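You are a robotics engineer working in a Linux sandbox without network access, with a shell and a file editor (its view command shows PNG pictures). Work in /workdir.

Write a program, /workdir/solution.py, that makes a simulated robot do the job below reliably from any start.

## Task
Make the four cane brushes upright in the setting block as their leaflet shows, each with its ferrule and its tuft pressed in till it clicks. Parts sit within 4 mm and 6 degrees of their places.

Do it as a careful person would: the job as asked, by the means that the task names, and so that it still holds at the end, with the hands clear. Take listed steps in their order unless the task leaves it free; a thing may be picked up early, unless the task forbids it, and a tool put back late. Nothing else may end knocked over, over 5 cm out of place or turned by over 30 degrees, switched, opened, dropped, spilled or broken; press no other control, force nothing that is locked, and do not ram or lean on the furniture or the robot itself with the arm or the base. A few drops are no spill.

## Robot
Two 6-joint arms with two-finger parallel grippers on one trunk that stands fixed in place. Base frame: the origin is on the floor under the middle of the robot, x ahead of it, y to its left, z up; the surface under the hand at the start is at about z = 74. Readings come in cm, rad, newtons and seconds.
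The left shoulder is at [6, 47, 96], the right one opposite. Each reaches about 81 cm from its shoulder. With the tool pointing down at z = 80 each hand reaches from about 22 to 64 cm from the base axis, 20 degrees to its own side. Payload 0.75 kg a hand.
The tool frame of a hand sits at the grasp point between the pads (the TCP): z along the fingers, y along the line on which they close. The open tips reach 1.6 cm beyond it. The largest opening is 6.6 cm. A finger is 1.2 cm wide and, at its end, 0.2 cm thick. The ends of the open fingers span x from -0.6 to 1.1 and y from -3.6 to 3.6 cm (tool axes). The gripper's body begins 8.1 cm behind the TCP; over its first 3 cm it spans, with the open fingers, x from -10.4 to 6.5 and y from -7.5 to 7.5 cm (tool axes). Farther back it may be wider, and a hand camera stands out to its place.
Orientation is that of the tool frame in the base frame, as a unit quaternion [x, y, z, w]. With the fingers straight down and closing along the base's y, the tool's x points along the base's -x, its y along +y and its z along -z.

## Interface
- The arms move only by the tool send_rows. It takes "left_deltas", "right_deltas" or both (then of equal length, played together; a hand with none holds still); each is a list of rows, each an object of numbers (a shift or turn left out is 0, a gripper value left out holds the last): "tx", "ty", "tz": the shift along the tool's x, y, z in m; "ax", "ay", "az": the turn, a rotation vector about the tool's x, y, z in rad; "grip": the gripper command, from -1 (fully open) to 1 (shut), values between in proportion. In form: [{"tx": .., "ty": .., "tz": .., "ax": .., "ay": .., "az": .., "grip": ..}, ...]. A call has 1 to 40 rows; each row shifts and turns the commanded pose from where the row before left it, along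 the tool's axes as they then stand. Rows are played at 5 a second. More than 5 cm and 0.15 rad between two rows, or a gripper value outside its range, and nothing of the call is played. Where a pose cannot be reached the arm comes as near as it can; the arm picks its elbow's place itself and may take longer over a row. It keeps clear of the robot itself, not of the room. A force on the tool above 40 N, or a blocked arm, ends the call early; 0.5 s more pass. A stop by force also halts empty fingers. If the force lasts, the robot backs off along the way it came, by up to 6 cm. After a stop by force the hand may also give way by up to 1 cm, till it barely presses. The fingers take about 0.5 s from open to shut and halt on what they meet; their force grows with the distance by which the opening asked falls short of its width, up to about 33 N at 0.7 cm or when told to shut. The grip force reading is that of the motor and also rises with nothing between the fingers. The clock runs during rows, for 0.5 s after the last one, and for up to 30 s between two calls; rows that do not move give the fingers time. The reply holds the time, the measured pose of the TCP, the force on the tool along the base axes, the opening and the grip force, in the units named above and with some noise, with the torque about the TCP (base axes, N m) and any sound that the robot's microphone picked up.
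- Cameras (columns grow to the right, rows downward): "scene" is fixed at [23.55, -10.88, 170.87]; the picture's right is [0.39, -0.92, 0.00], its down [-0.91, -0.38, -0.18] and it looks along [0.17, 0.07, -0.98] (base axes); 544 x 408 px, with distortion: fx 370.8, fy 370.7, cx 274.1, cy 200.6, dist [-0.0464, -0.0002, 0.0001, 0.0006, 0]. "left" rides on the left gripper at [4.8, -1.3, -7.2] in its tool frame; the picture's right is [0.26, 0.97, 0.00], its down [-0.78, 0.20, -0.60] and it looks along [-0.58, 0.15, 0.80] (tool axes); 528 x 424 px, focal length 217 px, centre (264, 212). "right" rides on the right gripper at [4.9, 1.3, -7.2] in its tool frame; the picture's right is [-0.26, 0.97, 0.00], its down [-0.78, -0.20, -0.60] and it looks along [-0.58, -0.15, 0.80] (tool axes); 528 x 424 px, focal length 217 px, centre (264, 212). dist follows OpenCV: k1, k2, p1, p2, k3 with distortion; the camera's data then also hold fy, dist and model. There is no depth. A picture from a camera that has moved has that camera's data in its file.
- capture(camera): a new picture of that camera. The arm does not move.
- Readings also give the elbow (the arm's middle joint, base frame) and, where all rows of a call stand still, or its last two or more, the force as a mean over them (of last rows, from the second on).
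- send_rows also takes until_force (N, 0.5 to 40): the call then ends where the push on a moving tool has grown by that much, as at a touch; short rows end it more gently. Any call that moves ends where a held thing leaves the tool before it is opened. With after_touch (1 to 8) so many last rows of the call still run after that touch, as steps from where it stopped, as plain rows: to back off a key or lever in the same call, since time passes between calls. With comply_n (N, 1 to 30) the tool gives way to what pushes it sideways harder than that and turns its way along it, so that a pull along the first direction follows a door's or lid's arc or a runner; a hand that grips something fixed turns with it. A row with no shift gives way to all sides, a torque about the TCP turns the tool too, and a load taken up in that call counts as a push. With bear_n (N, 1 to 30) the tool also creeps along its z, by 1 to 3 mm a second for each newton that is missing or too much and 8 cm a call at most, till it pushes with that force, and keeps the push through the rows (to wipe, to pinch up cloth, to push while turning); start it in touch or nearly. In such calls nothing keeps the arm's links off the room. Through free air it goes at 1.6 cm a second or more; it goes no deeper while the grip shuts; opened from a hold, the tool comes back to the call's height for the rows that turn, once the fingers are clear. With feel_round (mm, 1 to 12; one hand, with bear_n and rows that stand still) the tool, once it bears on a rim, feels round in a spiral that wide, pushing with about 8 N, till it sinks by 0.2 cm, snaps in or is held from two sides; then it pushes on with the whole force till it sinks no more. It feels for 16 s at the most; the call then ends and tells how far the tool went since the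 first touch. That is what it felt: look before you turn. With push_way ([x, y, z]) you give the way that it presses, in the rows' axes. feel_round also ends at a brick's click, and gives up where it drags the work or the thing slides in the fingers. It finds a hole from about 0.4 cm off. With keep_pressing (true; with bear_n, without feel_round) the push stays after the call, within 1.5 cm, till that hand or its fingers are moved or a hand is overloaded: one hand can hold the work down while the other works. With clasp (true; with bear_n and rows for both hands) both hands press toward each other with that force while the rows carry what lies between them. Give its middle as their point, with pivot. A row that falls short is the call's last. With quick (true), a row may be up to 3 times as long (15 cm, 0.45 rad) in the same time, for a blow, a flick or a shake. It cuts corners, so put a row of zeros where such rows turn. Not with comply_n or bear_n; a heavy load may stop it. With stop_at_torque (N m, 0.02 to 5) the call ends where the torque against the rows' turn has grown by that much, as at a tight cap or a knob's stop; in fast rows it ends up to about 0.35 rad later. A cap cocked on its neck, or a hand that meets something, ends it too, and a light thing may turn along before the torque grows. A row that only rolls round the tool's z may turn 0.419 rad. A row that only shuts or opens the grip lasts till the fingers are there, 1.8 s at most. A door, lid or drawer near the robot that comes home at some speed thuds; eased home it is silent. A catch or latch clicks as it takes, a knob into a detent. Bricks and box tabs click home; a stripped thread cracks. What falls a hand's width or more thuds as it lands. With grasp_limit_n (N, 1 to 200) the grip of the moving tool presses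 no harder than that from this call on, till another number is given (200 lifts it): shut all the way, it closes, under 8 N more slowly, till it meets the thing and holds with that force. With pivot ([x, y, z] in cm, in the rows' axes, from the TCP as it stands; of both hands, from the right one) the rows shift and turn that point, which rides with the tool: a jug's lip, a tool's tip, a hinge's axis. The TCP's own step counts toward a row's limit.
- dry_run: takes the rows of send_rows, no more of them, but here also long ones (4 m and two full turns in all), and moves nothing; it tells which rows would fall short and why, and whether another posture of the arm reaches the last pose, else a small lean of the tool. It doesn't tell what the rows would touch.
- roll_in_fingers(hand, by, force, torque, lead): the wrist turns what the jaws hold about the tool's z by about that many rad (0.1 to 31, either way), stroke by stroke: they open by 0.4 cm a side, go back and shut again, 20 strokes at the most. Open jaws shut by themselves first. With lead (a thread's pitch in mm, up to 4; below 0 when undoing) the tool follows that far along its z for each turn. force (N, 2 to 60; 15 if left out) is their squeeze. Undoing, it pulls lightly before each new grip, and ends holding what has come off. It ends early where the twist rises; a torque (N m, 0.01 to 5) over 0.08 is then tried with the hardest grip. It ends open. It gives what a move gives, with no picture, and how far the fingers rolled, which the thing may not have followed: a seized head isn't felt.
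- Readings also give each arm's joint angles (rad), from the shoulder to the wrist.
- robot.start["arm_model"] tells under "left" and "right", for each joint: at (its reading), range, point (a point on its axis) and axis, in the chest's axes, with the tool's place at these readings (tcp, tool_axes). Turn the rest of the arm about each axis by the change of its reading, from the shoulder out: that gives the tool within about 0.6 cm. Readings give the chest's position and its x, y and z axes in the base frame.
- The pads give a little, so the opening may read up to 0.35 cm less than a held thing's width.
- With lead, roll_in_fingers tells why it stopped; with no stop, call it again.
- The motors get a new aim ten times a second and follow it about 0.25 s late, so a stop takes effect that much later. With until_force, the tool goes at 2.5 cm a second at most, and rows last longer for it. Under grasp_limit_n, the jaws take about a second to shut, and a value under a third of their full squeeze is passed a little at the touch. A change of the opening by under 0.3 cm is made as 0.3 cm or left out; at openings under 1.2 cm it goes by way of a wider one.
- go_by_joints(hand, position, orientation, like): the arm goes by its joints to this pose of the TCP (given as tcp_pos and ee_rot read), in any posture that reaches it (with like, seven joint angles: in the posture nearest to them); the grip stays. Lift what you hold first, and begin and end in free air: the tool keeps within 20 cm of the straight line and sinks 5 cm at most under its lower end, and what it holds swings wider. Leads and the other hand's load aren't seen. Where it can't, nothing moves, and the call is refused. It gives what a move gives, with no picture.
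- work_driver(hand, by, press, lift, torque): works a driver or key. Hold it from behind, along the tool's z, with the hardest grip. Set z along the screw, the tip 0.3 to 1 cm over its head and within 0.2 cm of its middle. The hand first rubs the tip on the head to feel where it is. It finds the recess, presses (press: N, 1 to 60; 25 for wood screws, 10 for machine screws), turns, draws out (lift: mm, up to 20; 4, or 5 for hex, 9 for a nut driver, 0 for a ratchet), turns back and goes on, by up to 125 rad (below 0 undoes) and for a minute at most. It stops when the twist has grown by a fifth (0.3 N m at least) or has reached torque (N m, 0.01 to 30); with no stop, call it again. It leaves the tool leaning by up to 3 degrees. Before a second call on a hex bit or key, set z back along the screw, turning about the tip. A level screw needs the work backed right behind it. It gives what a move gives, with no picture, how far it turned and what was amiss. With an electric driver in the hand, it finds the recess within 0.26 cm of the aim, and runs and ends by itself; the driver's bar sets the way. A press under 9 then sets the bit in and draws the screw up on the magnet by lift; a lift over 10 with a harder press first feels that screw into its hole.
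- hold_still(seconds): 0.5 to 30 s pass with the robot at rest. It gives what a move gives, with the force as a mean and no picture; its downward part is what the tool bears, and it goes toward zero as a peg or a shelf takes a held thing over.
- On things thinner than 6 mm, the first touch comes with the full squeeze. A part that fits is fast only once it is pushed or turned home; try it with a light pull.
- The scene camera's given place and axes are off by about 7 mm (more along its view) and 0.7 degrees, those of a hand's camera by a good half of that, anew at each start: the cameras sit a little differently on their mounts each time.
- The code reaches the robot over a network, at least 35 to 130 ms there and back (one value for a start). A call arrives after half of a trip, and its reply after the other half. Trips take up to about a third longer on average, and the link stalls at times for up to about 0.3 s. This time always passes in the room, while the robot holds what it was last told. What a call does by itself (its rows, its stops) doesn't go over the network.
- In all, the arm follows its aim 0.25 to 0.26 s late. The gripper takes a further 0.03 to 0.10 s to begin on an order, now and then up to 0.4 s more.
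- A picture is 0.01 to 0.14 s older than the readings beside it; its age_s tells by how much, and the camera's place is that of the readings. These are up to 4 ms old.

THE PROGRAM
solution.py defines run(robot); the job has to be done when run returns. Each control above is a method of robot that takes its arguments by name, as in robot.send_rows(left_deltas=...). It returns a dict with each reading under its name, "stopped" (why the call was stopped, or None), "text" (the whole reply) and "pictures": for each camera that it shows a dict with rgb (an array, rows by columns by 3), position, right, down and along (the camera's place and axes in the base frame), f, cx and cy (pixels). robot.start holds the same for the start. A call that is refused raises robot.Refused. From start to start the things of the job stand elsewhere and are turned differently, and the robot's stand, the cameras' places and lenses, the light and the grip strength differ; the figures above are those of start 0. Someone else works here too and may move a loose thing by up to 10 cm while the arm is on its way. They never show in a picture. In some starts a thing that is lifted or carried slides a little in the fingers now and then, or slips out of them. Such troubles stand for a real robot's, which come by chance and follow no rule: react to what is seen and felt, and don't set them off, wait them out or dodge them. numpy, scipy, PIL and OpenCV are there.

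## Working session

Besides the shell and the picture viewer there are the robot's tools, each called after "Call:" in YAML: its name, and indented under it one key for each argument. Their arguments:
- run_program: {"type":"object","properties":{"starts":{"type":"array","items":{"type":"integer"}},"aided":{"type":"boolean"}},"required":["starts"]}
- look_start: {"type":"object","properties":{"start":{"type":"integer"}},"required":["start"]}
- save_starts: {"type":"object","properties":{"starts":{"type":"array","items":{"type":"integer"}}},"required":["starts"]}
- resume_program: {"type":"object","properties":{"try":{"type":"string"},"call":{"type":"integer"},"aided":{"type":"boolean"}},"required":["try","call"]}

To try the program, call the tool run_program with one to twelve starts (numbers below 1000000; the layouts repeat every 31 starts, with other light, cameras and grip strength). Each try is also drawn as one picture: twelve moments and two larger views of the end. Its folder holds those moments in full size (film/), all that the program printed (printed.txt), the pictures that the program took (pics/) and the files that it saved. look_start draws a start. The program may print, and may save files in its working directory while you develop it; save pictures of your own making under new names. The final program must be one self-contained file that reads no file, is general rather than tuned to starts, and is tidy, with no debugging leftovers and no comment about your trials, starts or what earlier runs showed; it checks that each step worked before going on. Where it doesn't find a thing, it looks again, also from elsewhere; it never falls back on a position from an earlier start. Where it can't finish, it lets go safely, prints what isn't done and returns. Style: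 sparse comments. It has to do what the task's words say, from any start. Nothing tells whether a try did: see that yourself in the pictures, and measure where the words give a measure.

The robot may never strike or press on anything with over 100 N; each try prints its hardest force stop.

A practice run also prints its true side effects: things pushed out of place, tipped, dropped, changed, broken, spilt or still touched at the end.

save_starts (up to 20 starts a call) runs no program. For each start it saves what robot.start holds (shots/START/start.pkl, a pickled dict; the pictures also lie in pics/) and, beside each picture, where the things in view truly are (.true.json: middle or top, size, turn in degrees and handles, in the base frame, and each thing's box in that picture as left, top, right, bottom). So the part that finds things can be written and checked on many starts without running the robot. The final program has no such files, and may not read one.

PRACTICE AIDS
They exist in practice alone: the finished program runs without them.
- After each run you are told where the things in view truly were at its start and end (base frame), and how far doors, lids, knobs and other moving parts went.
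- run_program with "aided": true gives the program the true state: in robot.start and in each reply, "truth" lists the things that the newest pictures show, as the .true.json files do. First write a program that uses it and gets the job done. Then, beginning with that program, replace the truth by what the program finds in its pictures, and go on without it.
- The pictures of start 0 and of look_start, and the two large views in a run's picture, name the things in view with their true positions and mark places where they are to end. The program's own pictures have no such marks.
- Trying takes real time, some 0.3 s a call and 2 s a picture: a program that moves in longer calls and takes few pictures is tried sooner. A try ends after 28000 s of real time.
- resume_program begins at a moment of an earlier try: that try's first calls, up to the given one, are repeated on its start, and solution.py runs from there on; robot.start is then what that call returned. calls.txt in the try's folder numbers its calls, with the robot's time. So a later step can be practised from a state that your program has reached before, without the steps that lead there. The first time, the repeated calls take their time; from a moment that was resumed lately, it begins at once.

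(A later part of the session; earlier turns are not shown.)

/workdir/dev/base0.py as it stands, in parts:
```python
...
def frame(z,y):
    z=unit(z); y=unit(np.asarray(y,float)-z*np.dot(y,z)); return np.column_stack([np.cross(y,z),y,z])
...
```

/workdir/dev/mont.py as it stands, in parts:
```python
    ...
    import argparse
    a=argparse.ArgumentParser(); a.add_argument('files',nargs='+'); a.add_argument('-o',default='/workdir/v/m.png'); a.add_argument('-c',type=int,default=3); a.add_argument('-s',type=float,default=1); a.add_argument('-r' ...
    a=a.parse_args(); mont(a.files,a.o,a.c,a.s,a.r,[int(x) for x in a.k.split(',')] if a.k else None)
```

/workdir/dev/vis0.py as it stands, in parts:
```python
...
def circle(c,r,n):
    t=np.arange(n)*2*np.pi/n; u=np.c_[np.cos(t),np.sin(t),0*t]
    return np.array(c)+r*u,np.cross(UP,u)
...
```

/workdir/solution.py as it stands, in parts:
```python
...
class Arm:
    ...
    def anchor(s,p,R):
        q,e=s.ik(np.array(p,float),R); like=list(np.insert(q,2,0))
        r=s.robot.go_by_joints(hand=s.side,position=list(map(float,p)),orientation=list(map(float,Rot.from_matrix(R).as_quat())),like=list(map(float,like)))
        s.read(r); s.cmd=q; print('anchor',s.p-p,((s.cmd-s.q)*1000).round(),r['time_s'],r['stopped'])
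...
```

View /workdir/v/m.png

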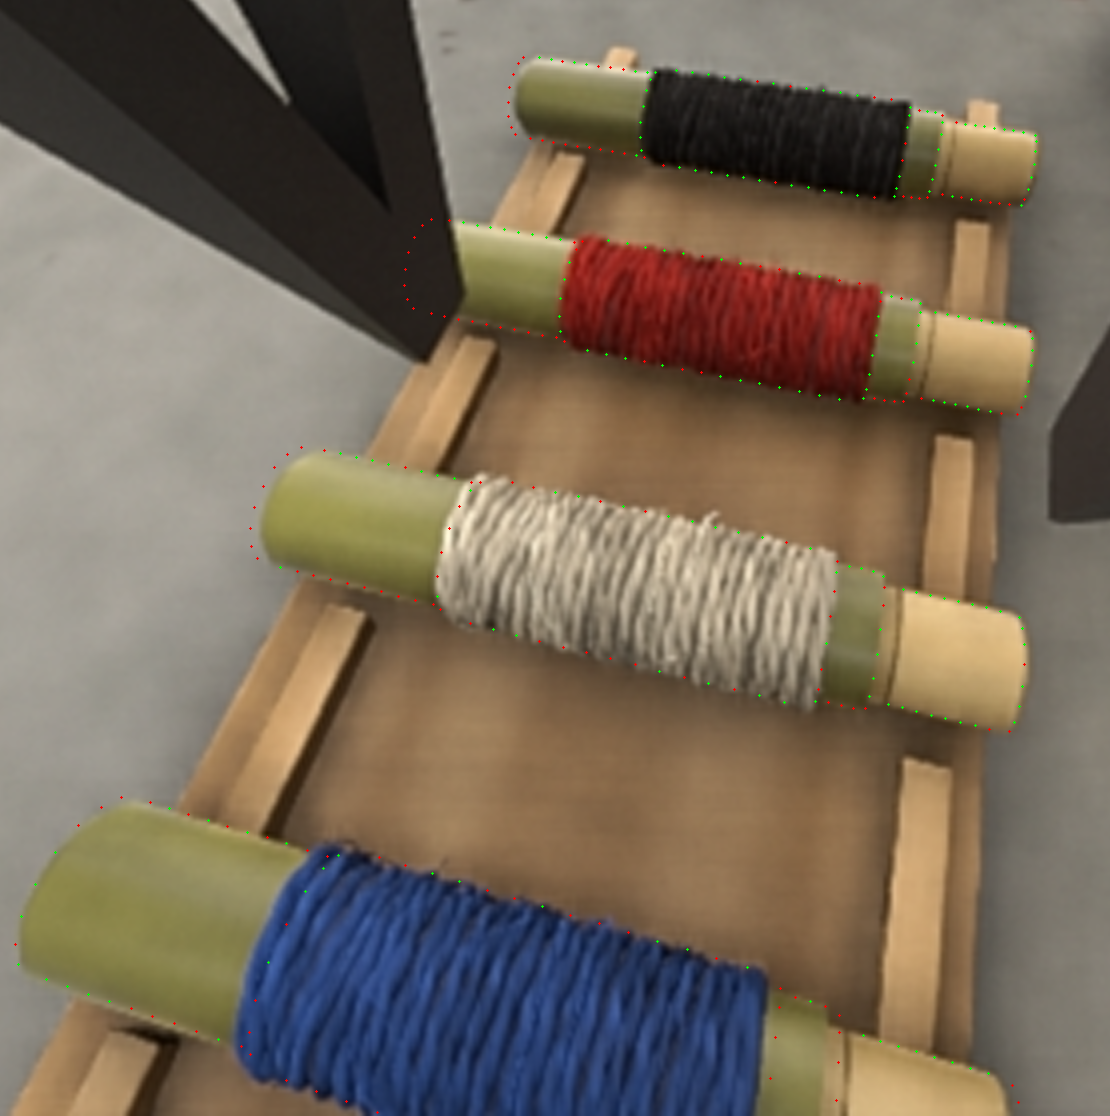

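```bash
cd /workdir; mkdir -p src; cat > src/a_geom.py <<'EOF'
import itertools

import cv2
import numpy as np
from scipy.spatial.transform import Rotation

# Lengths are in cm. Poses are 4 x 4 matrices. A part's axis points from its foot to its top.
UP = np.array([0.0, 0.0, 1.0])
TABLE = 74.0
BLOCK_TOP = TABLE + 2.8
HOLES = (9.0, 3.0, -3.0, -9.0)


class Trouble(Exception):
    """A step did not work out."""


def unit(v):
    v = np.asarray(v, float)
    return v / (np.linalg.norm(v, axis=-1, keepdims=True) + 1e-12)


def norm(v):
    return float(np.linalg.norm(v))


def rot(v):
    return cv2.Rodrigues(np.asarray(v, float))[0]


def rotvec(R):
    return Rotation.from_matrix(R[:3, :3]).as_rotvec()


def pose(R=None, p=(0, 0, 0)):
    T = np.eye(4)
    if R is not None:
        T[:3, :3] = R
    T[:3, 3] = p
    return T


def inv(T):
    return pose(T[:3, :3].T, -T[:3, :3].T @ T[:3, 3])


def carry(T, points):
    return np.asarray(points, float) @ T[:3, :3].T + T[:3, 3]


def shifted(T, d):
    return pose(T[:3, :3], T[:3, 3] + d)


def heading(yaw):
    return np.array([np.cos(np.radians(yaw)), np.sin(np.radians(yaw)), 0.0])


def bearing(v):
    return float(np.degrees(np.arctan2(v[1], v[0])))


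def pointing(yaw, pitch):
    """Tool axes with level jaws, the fingers tipped by pitch from straight down toward yaw."""
    return rot(UP * np.radians(yaw)) @ rot([0, -np.radians(pitch), 0]) @ np.diag([-1.0, 1.0, -1.0])


def turn_onto(a, b):
    n = np.cross(a, b)
    return rot(unit(n) * np.arctan2(norm(n), a @ b))


def upright(foot, axis=UP):
    return pose(turn_onto(UP, unit(axis)), foot)


def lean(T):
    return float(np.degrees(np.arccos(np.clip(T[2, 2], -1, 1))))


def placing(R, point, at):
    """The tool pose with axes R that has this point of the tool at the given place."""
    return pose(R, at - R @ point)


EOF
cat > src/b_vision.py <<'EOF'
# ---------------------------------------------------------------- outlines

def line(a, b, n):
    a, b = np.asarray(a, float), np.asarray(b, float)
    return a + ((np.arange(n) + 0.5) / n)[:, None] * (b - a), np.tile(unit(b - a), (n, 1))


def loop(corners, counts):
    return [line(corners[i], corners[(i + 1) % 4], counts[i % 2]) for i in range(4)]


def joined(pieces):
    return np.vstack([p for p, _ in pieces]), np.vstack([t for _, t in pieces])


def level_box(x0, x1, y0, y1, z, counts):
    return loop([(x0, y1, z), (x0, y0, z), (x1, y0, z), (x1, y1, z)], counts)


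def block_outline(eye=None):
    pieces = level_box(-3.2, 3.2, -13, 13, 0, (40, 12))
    t = np.arange(16) * np.pi / 8
    spokes = np.c_[np.cos(t), np.sin(t), 0 * t]
    for y in HOLES:
        pieces.append((spokes * 0.865 + [0, y, 0], np.cross(UP, spokes)))
        pieces += level_box(-2.81, -1.59, y - 1.21, y + 1.21, 0.03, (6, 4))
    pieces += loop([(-3.23, 5.5, -0.62), (-3.23, -5.5, -0.62), (-3.23, -5.5, -2.17), (-3.23, 5.5, -2.17)], (14, 3))
    pieces.append(line((-3.2, 13, -2.78), (-3.2, -13, -2.78), 16))
    return joined(pieces)


FINGER_EDGE = np.array([(-1.96, 0.523, -3.77), (-0.07, 0.011, 1.56), (0.92, 0.059, 1.68), (1.49, 1.406, -1.27)])


def finger_corners(gap):
    return [(FINGER_EDGE + [0, gap / 2, 0]) * [1, side, 1] for side in (1, -1)]


def finger_outline(gap):
    return joined([line(c[i], c[i + 1], n) for c in finger_corners(gap) for i, n in enumerate((30, 5, 24))])


def turned(*elements):
    """The outline of a round part as a function of the eye's place in the part's frame.

    Elements: ("side", s0, r0, s1, r1, n), or ("near" | "far" | "top" | "foot", s, r, n) for the arcs of
    a circle at height s; "top" and "foot" arcs count only where that face is in view.
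    """
    def outline(eye, judge=None):
        judge = eye if judge is None else judge
        d = max(np.hypot(eye[0], eye[1]), 1e-3)
        e = np.array([eye[0], eye[1], 0]) / d
        f = np.array([-e[1], e[0], 0])
        pieces = []
        for kind, s, r, *rest in elements:
            n = rest[-1]
            if kind == "side":
                s1, r1 = rest[:2]
                w = np.arccos(np.clip((r + (r1 - r) / (s1 - s) * (eye[2] - s)) / d, -1, 1))
                for u in (e * np.cos(w) + f * np.sin(w), e * np.cos(w) - f * np.sin(w)):
                    pieces.append(line(UP * s + u * r, UP * s1 + u * r1, n))
                continue
            t = (np.arange(n)[:, None] + 0.5) / n * 2 - 1
            w = np.arccos(min(r / d, 1))
            slope = (judge[2] - s) / max(np.hypot(judge[0], judge[1]), 1e-3)
            if kind == "near":
                t = t * w * 0.9
            elif kind == "far" and slope > 0.12:
                t = np.pi + t * (np.pi - w) * 0.8
            elif kind == "top" and slope > 0.3 or kind == "foot" and slope < -0.3:
                t = t * np.pi
            else:
                continue
            pieces.append((UP * s + r * (e * np.cos(t) + f * np.sin(t)), f * np.cos(t) - e * np.sin(t)))
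        return joined(pieces)
    return outline


CANE_OUTLINE = turned(
    ("near", 0.0, 0.66, 10), ("side", 0.3, 0.82, 2.7, 0.82, 14), ("near", 2.82, 0.92, 6),
    ("side", 3.0, 0.95, 7.6, 0.95, 10), ("near", 7.82, 0.9, 6), ("side", 7.95, 0.82, 8.35, 0.82, 2),
    ("near", 8.42, 0.82, 8), ("side", 8.7, 0.7, 9.9, 0.7, 8), ("near", 10.2, 0.6, 8), ("far", 10.2, 0.6, 8))
FERRULE_OUTLINE = turned(
    ("near", 0.0, 0.95, 12), ("side", 0.1, 0.95, 1.7, 0.95, 8), ("near", 1.8, 0.95, 8), ("far", 1.8, 0.95, 12),
    ("top", 1.8, 0.75, 16))
TUFT_OUTLINE = turned(
    ("near", 1.4, 0.68, 10), ("side", 1.5, 0.7, 3.0, 0.7, 10), ("near", 3.1, 0.68, 5),
    ("side", 3.3, 0.62, 7.5, 1.3, 12))


# ---------------------------------------------------------------- pictures

def camera_pose(picture):
    axes = np.array([picture["right"], picture["down"], picture["along"]], float).T
    return pose(Rotation.from_matrix(axes).as_matrix(), picture["position"])


def sample(image, uv):
    uv = np.asarray(uv, np.float32)
    flat = uv.reshape(-1, 2)
    rows = np.pad(flat, ((0, -len(flat) % 512), (0, 0))).reshape(-1, 512, 2)
    out = cv2.remap(image, rows, None, cv2.INTER_LINEAR)
    return out.reshape(-1, *image.shape[2:])[:len(flat)].reshape(uv.shape[:-1] + image.shape[2:])


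class View:
    """A picture with the pose T of its camera in the room."""

    def __init__(self, picture, T=None):
        self.T = camera_pose(picture) if T is None else T
        self.f = np.array([picture["f"], picture.get("fy", picture["f"])], np.float32)
        self.centre = np.array([picture["cx"], picture["cy"]], np.float32)
        self.k1 = float(picture["dist"][0]) if "dist" in picture else 0.0
        self.image = cv2.GaussianBlur(np.asarray(picture["rgb"], np.float32), (0, 0), 0.6)
        self.free = np.pad(np.ones(np.subtract(self.image.shape[:2], 8), np.float32), 4)
        self.fields = {}

    def pixels(self, points):
        """Points in the camera's frame to pixels."""
        xy = points[..., :2] / np.maximum(points[..., 2:], 0.5)
        if self.k1:
            xy = xy * (1 + self.k1 * np.minimum((xy * xy).sum(-1, keepdims=True), 2))
        return self.centre + self.f * xy

    def project(self, points):
        return self.pixels(carry(inv(self.T), points))

    def hide_fingers(self, mount, gap):
        for corners in finger_corners(gap):
            uv = self.pixels(carry(inv(mount), corners))
            far = [uv[2] + 600 * unit(uv[3] - uv[2]), uv[1] + 600 * unit(uv[0] - uv[1])]
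            cv2.fillPoly(self.free, [np.int32(np.round([uv[1], uv[2], *far]))], 0)
        self.free = cv2.erode(self.free, np.ones((3, 3), np.uint8))

    def field(self, blur):
        """Edge directions as doubled angles, with their contrast levelled."""
        if not self.fields:
            g = np.log(self.image + 12)
            gx, gy = cv2.Sobel(g, -1, 1, 0) / 8, cv2.Sobel(g, -1, 0, 1) / 8
            a, b, c = (gx * gx).sum(2), (gy * gy).sum(2), (gx * gy).sum(2)
            level = a + b + 0.002 + 0.5 * cv2.GaussianBlur(a + b, (0, 0), 2.5)
            clear = cv2.erode(self.free, np.ones((3, 3), np.uint8))
            self.fields[0] = np.dstack([a - b, 2 * c]) * (clear / level)[..., None]
        if blur not in self.fields:
            self.fields[blur] = cv2.GaussianBlur(self.fields[0], (0, 0), blur) * np.float32(np.hypot(1, blur / 1.2))
        return self.fields[blur]

    def match(self, points, tangents, blur):
        uv = self.pixels(points)
        d = self.pixels(points + 0.02 * tangents) - uv
        F = sample(self.field(blur), uv)
        dx, dy = d[..., 0], d[..., 1]
        agree = (F[..., 0] * (dy * dy - dx * dx) - 2 * F[..., 1] * dx * dy) / (dx * dx + dy * dy + 1e-12)
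        return np.clip(agree, -0.3, 0.9).mean(-1)

    def edges(self, uv, normals, reach):
        """How far the nearest strong edge lies along each normal, and the trust in it."""
        t = np.arange(-reach - 1, reach + 1.01, 0.5)
        profile = sample(self.image, uv[:, None] + normals[:, None] * t[:, None])
        g = np.linalg.norm(profile[:, 2:] - profile[:, :-2], axis=2)
        t = t[1:-1]
        peak = np.zeros_like(g)
        peak[:, 1:-1] = (g[:, 1:-1] >= g[:, :-2]) & (g[:, 1:-1] > g[:, 2:])
        i = np.clip((g * peak * np.exp(-0.5 * (t / reach) ** 2)).argmax(1), 1, len(t) - 2)
        k = np.arange(len(i))
        a, b, c = g[k, i - 1], g[k, i], g[k, i + 1]
        offset = t[i] + 0.25 * np.clip((a - c) / np.minimum(a - 2 * b + c, -1e-6), -1, 1)
        seen = sample(self.free, uv + normals * offset[:, None]) > 0.99
        return offset, seen * peak[k, i] * np.clip((b - 2.5) / 6, 0, 1)


def anneal(score, size, count=2400, coarse=6.0):
    """Random search, coarse to fine, for the best of parameters that are known to within 1."""
    rng = np.random.default_rng(0)
    X = rng.normal(size=(count, size))
    X[0] = 0
    for blur, step in ((1, 0.3), (1, 0.2), (0.5, 0.12), (0.5, 0.08), (0.25, 0.04), (0.25, 0.02), (0.25, 0)):
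        value = score(X, max(1.0, blur * coarse)) - 0.002 * (X * X).sum(1)
        best = X[np.argsort(-value)[:30]]
        X = np.vstack([best, best[rng.integers(30, size=count // 3)] + step * rng.normal(size=(count // 3, size))])
    return best[0]


class Fit:
    """The pose of an outline in a view, near a guess.

    spread holds the guess's uncertainty as turns (rad) and shifts along the axes of the frame about.
    Gives T, support (the share of the visible outline that lies on edges), count and information.
    """

    def __init__(self, view, outline, guess, spread, about=None, search=None, reaches=(5, 3, 2, 2)):
        about = guess if about is None else about
        spread = np.asarray(spread, float)
        to_camera, local = inv(view.T) @ about, inv(about) @ guess
        eye = inv(to_camera @ local)[:3, 3]

        def trace(x):
            x = x * spread
            T = to_camera @ pose(rot(x[:3]), x[3:]) @ local
            points, tangents = outline(inv(T)[:3, 3], eye) if callable(outline) else outline
            return carry(T, points), tangents @ T[:3, :3].T

        x = np.zeros(6)
        if search:
            points, tangents = trace(x)
            back = inv(to_camera)
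            keep = slice(None, None, 1 + len(points) // 160)
            points, tangents = carry(back, points[keep]), tangents[keep] @ back[:3, :3].T

            def score(X, blur):
                X = X * spread
                Q = (to_camera[:3, :3] @ Rotation.from_rotvec(X[:, :3]).as_matrix()).transpose(0, 2, 1)
                at = points @ Q + carry(to_camera, X[:, 3:])[:, None]
                return view.match(at.astype(np.float32), (tangents @ Q).astype(np.float32), blur)
            x = anneal(score, 6, coarse=search)
        for reach in reaches:
            points, tangents = trace(x)
            uv = view.pixels(points)
            normals = unit(view.pixels(points + 1e-3 * tangents) - uv)[:, ::-1] * [1, -1]
            offset, trust = view.edges(uv, normals, reach)
            J = np.array([((view.pixels(trace(x + d)[0]) - uv) * normals).sum(1) for d in 1e-3 * np.eye(6)]).T / 1e-3
            step = np.zeros(6)
            for _ in range(8):
                miss = offset - J @ step
                weight = trust / (1 + (miss / (0.35 * reach)) ** 2) ** 2
                H = J.T @ (J * weight[:, None])
                step = np.linalg.solve(H + np.eye(6), J.T @ (weight * offset) - x)
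            x = x + step
        self.uv, self.weight = uv, weight
        self.x = x * spread
        self.T = about @ pose(rot(self.x[:3]), self.x[3:]) @ local
        self.count = float(weight.sum())
        self.visible = float((sample(view.free, uv) > 0.99).sum())
        self.support = self.count / max(self.visible, 1)
        self.information = H / np.outer(spread, spread)
        self.error = np.sqrt(np.diag(np.linalg.inv(H + np.eye(6)))) * spread


EOF
cat > src/c_arm.py <<'EOF'
# ---------------------------------------------------------------- arms

JOINTS = [0, 1, 3, 4, 5, 6]
ROW_KEYS = ("tx", "ty", "tz", "ax", "ay", "az")
WIDEST = 6.6
# Joint offsets, sag of three joints, turn and shift of the tool, shift of the arm's foot.
ERROR_SPREAD = np.array([0.02, 0.012, 0.012, 0.04, 0.04, 0.04, 0.006, 0.008, 0.008,
                         0.006, 0.006, 0.006, 0.1, 0.1, 0.1, 1.2, 1.2, 0.15])


class Arm:
    """One arm, commanded in joint space, with a fitted model of where its fingers truly are."""

    def __init__(self, robot, side):
        self.robot, self.side = robot, side
        start = robot.start
        model = start["arm_model"][side]
        chest = np.array(start["chest position"], float)
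        self.zero = np.array(model["at"])[JOINTS]
        self.pivots = np.array(model["point"])[JOINTS] + chest
        self.axes = unit(np.array(model["axis"])[JOINTS])
        self.limits = np.array(model["range"])[JOINTS]
        self.tool = pose(Rotation.from_matrix(np.array(model["tool_axes"]).T).as_matrix(), model["tcp"] + chest)
        self.errors = np.zeros(len(ERROR_SPREAD))
        self.sightings = []
        self.read(start)
        self.command = self.q.copy()
        self.grip = 1 - 2 * min(self.gap / WIDEST, 1)
        self.given_mount = inv(self.chain(self.q)[0]) @ camera_pose(start["pictures"][side])
        self.mount = self.given_mount
        self.held = None

    def chain(self, q):
        """The tool's pose by the readings, and its Jacobian (shifts, then turns)."""
        R, t, pivots, axes = np.eye(3), np.zeros(3), np.empty((6, 3)), np.empty((6, 3))
        for i in range(6):
            pivots[i], axes[i] = R @ self.pivots[i] + t, R @ self.axes[i]
            R = R @ rot(self.axes[i] * (q[i] - self.zero[i]))
            t = pivots[i] - R @ self.pivots[i]
        T = pose(R, t) @ self.tool
        return T, np.vstack([np.cross(axes, T[:3, 3] - pivots).T, axes.T])

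    def true(self, q, errors=None):
        e = self.errors if errors is None else errors
        bent = q + e[:6]
        bent[[1, 2, 4]] += e[6:9] * self.chain(q)[1][2, [1, 2, 4]] / [50, 40, 20]
        T, J = self.chain(bent)
        return shifted(T @ pose(rot(e[9:12]), e[12:15]), e[15:18]), J

    @property
    def T(self):
        return self.true(self.q)[0]

    def radial(self, point):
        return bearing(np.asarray(point, float) - self.pivots[0])

    def solve(self, T, seed=None):
        """Joint readings that put the fingers at T, or None."""
        q = np.array(self.q if seed is None else seed)
        for _ in range(40):
            at, J = self.true(q)
            miss = np.r_[T[:3, 3] - at[:3, 3], 20 * rotvec(T @ inv(at))]
            if norm(miss) < 0.005:
                return q if q[2] > 0.33 else None
            J[3:] *= 20
            step = J.T @ np.linalg.solve(J @ J.T + (0.01 + 0.02 * min(miss @ miss, 100)) * np.eye(6), miss)
            q = np.clip(q + step * min(1, 0.5 / np.abs(step).max()), *(self.limits + [0.06, -0.06]).T)
        return None

    def posture(self, T):
        """Joint readings for T with the elbow up and the forearm little rolled, or None."""
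        wrist = carry(T, [0, 0, -20])
        if norm(wrist - self.pivots[1]) > 62.5:
            return None
        return self.solve(T, [np.radians(abs(self.radial(wrist))), 0.5, 1.4, 0, 0.9, 0])

    def refine(self, T, weights):
        at, J = self.chain(self.q)
        miss = np.r_[T[:3, 3] - at[:3, 3], rotvec(T @ inv(at))]
        W = np.repeat(weights, 3) ** -2.0
        self.q = self.q + np.linalg.solve(J.T @ (J * W[:, None]) + np.eye(6) / 0.001 ** 2, J.T @ (W * miss))

    def read(self, reply):
        self.reply = reply
        self.q = np.array(reply[self.side + "_joint angles"], float)[JOINTS]
        self.gap = reply[self.side + "_finger_gap"]
        R = Rotation.from_quat(reply[self.side + "_ee_rot"]).as_matrix()
        self.refine(pose(R, reply[self.side + "_tcp_pos"]), (0.005, 0.001))

    def look(self):
        picture = self.robot.capture(camera=self.side)["pictures"][self.side]
        self.refine(camera_pose(picture) @ inv(self.given_mount), (0.005, 0.0003))
        view = View(picture, self.T @ self.mount)
        view.hide_fingers(self.mount, self.gap)
        return view

    def calibrate_mount(self):
        """Finds how the camera sits, from the fingers in its picture."""
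        picture = self.robot.capture(camera=self.side)["pictures"][self.side]
        fit = Fit(View(picture, self.given_mount), finger_outline(self.gap), np.eye(4),
                  [0.003] * 3 + [0.45, 0.3, 0.45], about=self.given_mount, search=8)
        if fit.support > 0.6:
            self.mount = inv(fit.T) @ self.given_mount
        return fit.support > 0.6

    def learn(self, seen, landmark, information):
        """Refits the error model to one more sighting of a landmark; seen is its pose in the camera."""
        noise = np.linalg.inv(information + 1e-6 * np.eye(6)) + np.diag([0.0012] * 3 + [0.015] * 3) ** 2
        self.sightings = self.sightings[-23:] + [
            (self.q.copy(), seen, landmark, np.linalg.cholesky(np.linalg.inv(noise)).T)]

        def misses(x):
            out = []
            for q, seen, landmark, scale in self.sightings:
                D = inv(landmark) @ self.true(q, x * ERROR_SPREAD)[0] @ self.mount @ seen
                out.append(scale @ np.r_[cv2.Rodrigues(D[:3, :3])[0].ravel(), D[:3, 3]])
            return np.array(out)
        x = self.errors / ERROR_SPREAD
        miss = misses(x)
        J = np.stack([(misses(x + d) - miss) / 1e-3 for d in 1e-3 * np.eye(len(x))], -1)
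        step, weight = np.zeros(len(x)), np.ones(len(miss))
        for _ in range(4):
            H = np.einsum("k,kia,kib->ab", weight, J, J) + np.eye(len(x))
            step = -np.linalg.solve(H, np.einsum("k,kia,ki->a", weight, J, miss) + x)
            weight = 1 / (1 + ((miss + J @ step) ** 2).sum(1) / 20)
        self.errors = (x + step) * ERROR_SPREAD

    # ---- motion

    def anchor(self, T):
        """Goes to T by the robot's own planner, after which the commanded pose is known."""
        q = self.posture(T)
        T = self.chain(q)[0]
        self.read(self.robot.go_by_joints(
            hand=self.side, position=T[:3, 3].tolist(), like=np.insert(q, 2, 0).tolist(),
            orientation=Rotation.from_matrix(T[:3, :3]).as_quat().tolist()))
        self.command = q

    def play(self, commands, speed=1.0, rest=0, **options):
        rows, last = [], self.command
        at = self.chain(last)[0]
        for command in commands:
            J = self.chain((last + command) / 2)[1] @ (command - last)
            parts = max(norm(J[:3]) / 3, norm(J[3:]) / 0.11, np.abs(command - last).max() / 0.12) / speed
            for share in np.linspace(0, 1, int(parts) + 2)[1:]:
                to = self.chain(last + (command - last) * share)[0]
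                step = inv(at) @ to
                rows.append(dict(zip(ROW_KEYS, np.r_[step[:3, 3] / 100, rotvec(step)].tolist()), grip=self.grip))
                at = to
            last = command
        rows += [{"grip": self.grip}] * rest
        self.command, heard = np.array(last), ""
        for i in range(0, len(rows), 40):
            reply = self.robot.send_rows(**{self.side + "_deltas": rows[i:i + 40]}, **options)
            self.read(reply)
            heard += reply["text"]
            if reply["stopped"]:
                self.command = self.q.copy()
                raise Trouble(f"the {self.side} arm was stopped: {reply['stopped']}")
        return heard

    def friction_band(self, q):
        """How far the command leads each joint when it begins to move down or up its range."""
        load = abs(self.chain(q)[1][2, 1]) / 65
        low = np.array([-4, -32 * load, -18, -3, -4, -4]) / 1000
        high = np.array([4, -4 * load, 2, 3, 4, 4]) / 1000
        return low, high

    def lead(self, lag, way, q, least=0.0008):
        low, high = self.friction_band(q)
        return np.where(way > least, np.maximum(lag, high), np.where(way < -least, np.minimum(lag, low), lag))

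    def follow(self, path, speed=1.0, rest=0):
        """Plays joint readings to pass through, leading each joint by its friction."""
        low, high = self.friction_band(self.q)
        lag = np.clip(self.command - self.q, low - 0.008, high + 0.008)
        commands, last = [], self.q
        for q in path:
            lag = self.lead(lag, q - last, q)
            if not commands:
                commands.append(last + lag)
            commands.append(q + lag)
            last = q
        return self.play(commands, speed, rest)

    def settle(self, T, within=0.1, point=(0, 0, 0), tries=6, height=None, angle=0.015):
        """Works the tool's point up to its place at T in small steps; tells whether it got there."""
        height = 2 * within if height is None else height
        aim = carry(T, point)
        for attempt in range(tries + 1):
            at, J = self.true(self.q)
            miss, turn = aim - carry(at, point), rotvec(T @ inv(at))
            if norm(miss[:2]) < within and abs(miss[2]) < height and norm(turn) < angle:
                return True
            if attempt == tries:
                return False
            J[:3] += np.cross(J[3:].T, carry(at, point) - at[:3, 3]).T
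            W = np.array([within, within, height, angle, angle, angle]) ** -2.0
            effort = np.array([0.002, 0.004, 0.004, 0.02, 0.02, 0.02]) ** -2.0 / (1 + norm(miss / 0.15) ** 2) / 4
            way = np.linalg.solve(J.T @ (J * W[:, None]) + np.diag(effort), J.T @ (W * np.r_[miss, turn]))
            self.play([self.q + way + self.lead(self.command - self.q, way, self.q)], rest=1)

    def straight(self, T, speed=1.0, within=None, **fine):
        at, path = self.T, [self.q]
        turn, shift = rotvec(inv(at) @ T), T[:3, 3] - at[:3, 3]
        for share in np.linspace(0, 1, int(max(norm(shift) / 2.5, norm(turn) / 0.1) / speed) + 2)[1:]:
            path.append(self.solve(pose(at[:3, :3] @ rot(turn * share), at[:3, 3] + shift * share), path[-1]))
            if path[-1] is None:
                raise Trouble(f"out of the {self.side} arm's reach")
        self.follow(path[1:], speed)
        return within is None or self.settle(T, within, **fine)

    def swing(self, T, within=None, seed=None):
        q = self.posture(T) if seed is None else self.solve(T, seed)
        if q is None:
            raise Trouble(f"out of the {self.side} arm's reach")
        self.follow([q])
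        return within is None or self.settle(T, within)

    def jaws(self, gap, force=None):
        self.grip = float(np.clip(1 - 2 * gap / WIDEST, -1, 1))
        return self.play([], rest=3, **({"grasp_limit_n": force} if force else {}))


EOF
cat > dev/dbg.py <<'EOF'
import pickle, time
np.set_printoptions(precision=2,suppress=True,linewidth=200)
_F=open('dbg.txt','w')
DBG={'n':0,'truth':None,'t':0,'fits':[],'calls':0}
def dbg(*a): print('%6.1f #%d'%(DBG['t'],DBG['calls']),*a,file=_F,flush=True)
def truth(name): return [t for t in (DBG['truth'] or []) if name in t['name']]
def tr(name): return [(t['name'][:8],t['centre'],t['yaw'],t['tilt']) for t in truth(name)]
class Tap:
    def __init__(s,r): s._r=r; s.start=r.start; s.Refused=r.Refused; DBG['truth']=r.start.get('truth'); s.log=[]
    def __getattr__(s,n):
        f=getattr(s._r,n)
        def g(**k):
            r=f(**k); DBG['calls']+=1
            if r.get('truth') is not None: DBG['truth']=r['truth']
            DBG['t']=r.get('time_s',DBG['t'])
            extra=[l for l in r['text'].split('\n') if not l.startswith(('time_s','left_','right_','chest','left joints','right joints','taken'))]
            if extra: dbg('TEXT',n,extra)
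            s.log.append((n,k,{a:b for a,b in r.items() if a!='pictures'}))
            if n=='capture': DBG['pic']=r['pictures'][k['camera']]
            return r
        return g
_Fit=Fit
class Fit(_Fit):
    def __init__(s,view,outline,guess,spread,*a,**k):
        _Fit.__init__(s,view,outline,guess,spread,*a,**k)
        if not hasattr(view,'id'): view.id=DBG['calls']
        DBG['fits'].append(dict(id=view.id,uv=s.uv,w=s.weight,T=s.T,VT=view.T.copy(),guess=guess,sup=s.support,x=s.x,err=s.error))
_look=Arm.look
VIEWS={}
def look(self):
    v=_look(self); v.id=DBG['calls']
    cv2.imwrite('v%04d.png'%v.id,np.asarray(DBG['pic']['rgb'])[...,::-1])
    VIEWS[v.id]=dict(side=self.side,T=v.T.copy(),mount=self.mount,gap=self.gap,q=self.q.copy(),truth=DBG['truth'],pic={a:b for a,b in DBG['pic'].items() if a!='rgb'})
    return v
Arm.look=look
_run=run
def run(robot):
    tap=Tap(robot)
    try: _run(tap)
    finally: pickle.dump(dict(views=VIEWS,fits=DBG['fits'],log=tap.log),open('dbg.pkl','wb'))
EOF
cat > dev/show.py <<'EOF'
import sys,pickle,cv2,numpy as np,argparse
a=argparse.ArgumentParser(); a.add_argument('run'); a.add_argument('ids',nargs='*',type=int); a.add_argument('-s',type=float,default=1); a.add_argument('-c',type=int,default=3); a.add_argument('-k',default=None); a.add_argument('-n',action='store_true'); a.add_argument('-g',type=float,default=0.8)
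a=a.parse_args(); d='/workdir/runs/'+a.run; D=pickle.load(open(d+'/dbg.pkl','rb')); ims=[]
print(list(D['views'])) if not a.ids else None
for i in a.ids or list(D['views'])[:12]:
    im=cv2.imread(d+'/v%04d.png'%i); im=(255*(im/255.)**a.g).astype(np.uint8); s=a.s
    im=cv2.resize(im,None,fx=s,fy=s,interpolation=cv2.INTER_CUBIC if s>1 else cv2.INTER_AREA)
    for f in D['fits']:
        if f['id']==i and not a.n:
            for u,w in zip(f['uv'],f['w']):
                if np.abs(u).max()<2000: cv2.circle(im,tuple(((u+.5)*s-.5).round().astype(int)),1 if s>1.2 else 0,(0,255,0) if w>.4 else (0,0,255),-1)
    if D['views'].get(i,{}).get('side','scene')!='scene': im=im[::-1,::-1].copy()
    if a.k: k=[int(int(x)*s) for x in a.k.split(',')]; im=im[k[1]:k[3],k[0]:k[2]].copy()
    cv2.putText(im,str(i),(3,14),0,0.5,(0,255,255),1); ims.append(im)
h=max(i.shape[0] for i in ims); w=max(i.shape[1] for i in ims); c=min(a.c,len(ims)); M=np.zeros((-(-len(ims)//c)*h,c*w,3),np.uint8)
for k,im in enumerate(ims): M[k//c*h:k//c*h+im.shape[0],k%c*w:k%c*w+im.shape[1]]=im
cv2.imwrite('/workdir/v/m.png',M)
EOF
cat > dev/exp1.py <<'EOF'
PINCH=np.array([0.35,0,0.7])
def truth_pose(t,length):
    c=np.array(t['centre'],float)
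    a=heading(t['yaw']+90) if t['tilt']>45 else UP
    return upright(c-a*length/2,a)
BLOCK=block_outline()
def sight(arm,B,view=None,wide=False):
    view=view or arm.look()
    if wide:
        f=Fit(view,BLOCK,B,[.05]*3+[1.0]*3,about=view.T,search=6,reaches=(6,4,3,2,2)); g=f.T
    else:
        g=Fit(view,BLOCK,B,[.012]*3+[.25]*3,about=view.T,search=3).T
    f=Fit(view,BLOCK,g,[.05]*3+[1.0]*3,reaches=(2,2))
    d=inv(B)@f.T
    dbg('block',arm.side,'sup %.2f n %d'%(f.support,f.count),np.degrees(rotvec(d)),d[:3,3])
    if f.support>0.5 and f.count>40:
        arm.learn(inv(view.T)@f.T,B,f.information); view.T=arm.T@arm.mount
    return view
def setup(robot):
    L=Arm(robot,'left'); R=Arm(robot,'right')
    L.anchor(pose(pointing(0,0),[35,35,100])); R.anchor(pose(pointing(0,0),[35,-35,100]))
    robot.capture(camera='scene'); T0=list(DBG['truth'])
    B=pose(None,[60.7,-8.5,BLOCK_TOP])
    for a in (L,R): dbg(a.calibrate_mount(),(inv(a.given_mount)@a.mount)[:3,3])
    for k,(p,dy,th) in enumerate([((52,-14,93),0,30),((58,-12,88),0,40),((42,-8,97),-30,15),((52,-26,96),45,15)]):
        R.swing(pose(pointing(R.radial(p)+dy,th),p)); R.play([],rest=2); sight(R,B,wide=k==0)
    R.swing(pose(pointing(30,30),[35,-30,100]))
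    for k,(p,dy,th) in enumerate([((52,0,91),0,35),((46,14,86),-30,0)]):
        L.swing(pose(pointing(L.radial(p)+dy,th),p)); L.play([],rest=2); sight(L,B,wide=k==0)
    return L,R,B,T0
def fmt(T): return '%s ax %s'%(T[:3,3],np.degrees(np.arcsin(T[:3,2])))
def cane(L,R,B,T0,i,col,th):
    C=truth_pose([t for t in T0 if col in t['name'] and 'cane' in t['name']][0],10.2)
    L.jaws(3.6)
    def grasp(C):
        a=C[:3,2]
        for l in (0,8,16,24):
            Rt=rot(a*np.radians(l))@pointing(bearing(a),0)
            G=placing(Rt,PINCH+[0,0,.25],carry(C,[0,0,3.7]))
            q=L.posture(shifted(G,UP*9))
            if q is not None and q[2]>0.55: dbg('lean',l); return G
    G=grasp(C); L.swing(shifted(G,UP*8)); L.straight(shifted(G,UP*5),within=0.3)
    v=L.look(); f=Fit(v,CANE_OUTLINE,C,[.01,.01,.04,.8,.8,.15],about=pose(None,carry(C,[0,0,5])),search=5); dbg('cane',f.support,f.x,f.error); C=f.T
    G=grasp(C); dbg(L.straight(shifted(G,UP*1.8),within=.1)); 
    v=L.look(); f=Fit(v,CANE_OUTLINE,C,[.01,.01,.02,.3,.3,.15],about=pose(None,carry(C,[0,0,5])),search=3); dbg('cane',f.support,f.x,f.error); C=f.T
    G=grasp(C); dbg(L.straight(G,speed=.5,within=.15),(inv(G)@L.T)[:3,3]); L.jaws(0); dbg('gap',L.gap,L.reply['left_gripper_force'])
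    held=inv(L.T)@C
    L.straight(shifted(G,UP*10)); v=L.look(); dbg(tr(col))
    f=Fit(v,CANE_OUTLINE,L.T@held,[.02,.08,.03,.3,.1,.3],about=L.T@pose(None,PINCH),search=3); dbg('inhand',f.support,f.x,f.error); held=inv(L.T)@f.T
    H=np.array([44,2,91.]); yaw=L.radial(H)
    L.swing(pose(pointing(yaw,30),H+[-3,4,3]))
    q=L.q.copy(); q[4]=-.6; q[3]=q[5]=0
    L.swing(pose(pointing(yaw,90),H),seed=q,within=.3); dbg('L',L.q,L.command-L.q); v=L.look()
    C=L.T@held
    def grasp2(C):
        Rt=turn_onto(UP,C[:3,2])@pointing(R.radial(H),th); return placing(Rt,PINCH,carry(C,[0,0,7.0]))
    G=grasp2(C); R.jaws(5); back=-heading(R.radial(H))
    R.swing(shifted(G,back*8)); R.straight(shifted(G,back*3.5),within=.3)
    v=R.look(); f=Fit(v,CANE_OUTLINE,C,[.04,.04,.01,.6,.6,.6],about=pose(None,carry(C,[0,0,5])),search=5); dbg('cane',f.support,f.x,f.error,tr(col),carry(f.T,[0,0,5.1])); C=f.T
    G=grasp2(C); dbg(R.straight(G,speed=.5,within=.1))
    v=R.look(); f=Fit(v,CANE_OUTLINE,C,[.03,.03,.01,.3,.3,.3],about=pose(None,carry(C,[0,0,5])),search=3); dbg('cane',f.support,f.x,f.error); C=f.T
    held=inv(R.T)@C
    R.jaws(0); dbg('gap',R.gap); L.jaws(4.0); L.straight(L.T@pose(None,[0,0,-7]))
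    v=R.look(); f=Fit(v,CANE_OUTLINE,R.T@held,[.03,.08,.03,.3,.1,.3],about=R.T@pose(None,PINCH),search=3); dbg('inhand',f.support,f.x,f.error,tr(col),carry(f.T,[0,0,5.1]),lean(f.T)); held=inv(R.T)@f.T
    q=L.q.copy(); q[4]=.7; L.swing(pose(pointing(L.radial([40,20]+[0]),20),[40,20,96]),seed=q)
    hole=carry(B,[0,HOLES[i],0]); yaw=R.radial(hole)
    def over(h):
        Rt=pointing(yaw,th); Rt=turn_onto(Rt@held[:3,2],UP)@Rt; return placing(Rt,held[:3,3],hole+UP*h)
    R.swing(over(10)); R.straight(over(2),within=.2); v=sight(R,B)
    f=Fit(v,CANE_OUTLINE,R.T@held,[.02,.04,.02,.15,.1,.15],about=R.T@pose(None,PINCH),search=2); dbg('inhand',f.support,f.x,f.error,tr(col),carry(f.T,[0,0,5.1]),lean(f.T)); held=inv(R.T)@f.T
    dbg(R.straight(over(.5),speed=.5,within=.03,point=held[:3,3],height=.15,angle=.012),fmt(R.T@held),hole); v=sight(R,B)
    f=Fit(v,CANE_OUTLINE,R.T@held,[.02,.04,.02,.15,.1,.15],about=R.T@pose(None,PINCH)); dbg('inhand',f.support,f.x,f.error,tr(col),carry(f.T,[0,0,5.1]),lean(f.T)); held=inv(R.T)@f.T
    dbg(R.settle(over(.4),within=.03,point=held[:3,3],height=.2,angle=.012),fmt(R.T@held))
    for h in (0,-.6,-1.2,-1.8,-2.4,-3,-3.6):
        q=R.solve(over(h)); R.play([q+R.lead(R.command-R.q,q-R.q,q)],rest=1); dbg(h,fmt(R.T@held),R.reply['right_ft_force'],((R.command-R.q)*1000).round(),tr(col))
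    R.look(); R.play([R.q+np.mean(R.friction_band(R.q),0)]); R.jaws(3.5); R.look(); dbg(tr(col))
    R.straight(shifted(R.T,-heading(yaw)*3+UP*3)); R.straight(shifted(R.T,UP*6)); R.swing(pose(pointing(40,30),[40,-15,100]))
def run(robot):
    L,R,B,T0=setup(robot)
    cane(L,R,B,T0,0,'red',47)
EOF
cat src/a_geom.py src/b_vision.py src/c_arm.py dev/exp1.py dev/dbg.py > solution.py
```

```text
(no output)
```

Call:
run_program:
  starts: [1]
  aided: true

```text
start 1: the program ran to its end; ended at 109 s after 92 calls; force stops 0; side effects: none; picture: runs/007_start1/film.png
truly, at the start (base frame, cm): red-bound cane middle [54.2, 15.3, 75.5], turned 168.0 degrees; copper ferrule middle [53.2, -8.9, 74.9], turned -62.0 degrees; blue-bound cane middle [45.3, 17.4, 75.5], turned 168.0 degrees; copper ferrule middle [44.2, -1.6, 74.9], turned -86.0 degrees; black-bound cane middle [58.7, 14.3, 75.5], turned 168.0 degrees; copper ferrule middle [43.7, -6.0, 74.9], turned -92.0 degrees; white-bound cane middle [49.7, 16.4, 75.5], turned 168.0 degrees; copper ferrule middle [53.5, -18.0, 74.9], turned -64.0 degrees; flax tuft middle [47.5, -28.2, 79.0], turned -80.0 degrees; iris leaf tuft middle [37.2, -30.1, 79.0], turned -80.0 degrees; pine needle tuft middle [52.6, -27.3, 79.0], turned -80.0 degrees; coconut fibre tuft middle [42.4, -29.1, 79.0], turned -80.0 degrees; tuft holder middle [44.9, -28.7, 75.1], turned -80.0 degrees; black thumb nut middle [45.2, -46.1, 74.8], turned -90.0 degrees; cane rest middle [51.8, 15.9, 74.6], turned -103.0 degrees; black thumb nut middle [50.8, -46.1, 74.8], turned -90.0 degrees
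truly, at the end (base frame, cm): red-bound cane middle [60.7, 1.0, 79.7], turned -69.0 degrees; copper ferrule middle [53.2, -8.9, 74.9], turned -62.0 degrees; blue-bound cane middle [45.3, 17.4, 75.5], turned 168.0 degrees; copper ferrule middle [44.2, -1.6, 74.9], turned -86.0 degrees; black-bound cane middle [58.7, 14.3, 75.5], turned 168.0 degrees; copper ferrule middle [43.7, -6.0, 74.9], turned -92.0 degrees; white-bound cane middle [49.8, 16.4, 75.5], turned 168.0 degrees; copper ferrule middle [53.5, -18.0, 74.9], turned -64.0 degrees; flax tuft middle [47.5, -28.2, 79.0], turned -80.0 degrees; iris leaf tuft middle [37.2, -30.1, 79.0], turned -80.0 degrees; pine needle tuft middle [52.6, -27.3, 79.0], turned -80.0 degrees; coconut fibre tuft middle [42.4, -29.1, 79.0], turned -80.0 degrees; cane rest middle [51.8, 15.9, 74.6], turned -103.0 degrees; tuft holder middle [44.9, -28.7, 75.1], turned -80.0 degrees; black thumb nut middle [50.8, -46.1, 74.8], turned -90.0 degrees; cane brush leaflet middle [81.2, -12.7, 87.3], turned -99.0 degrees
```

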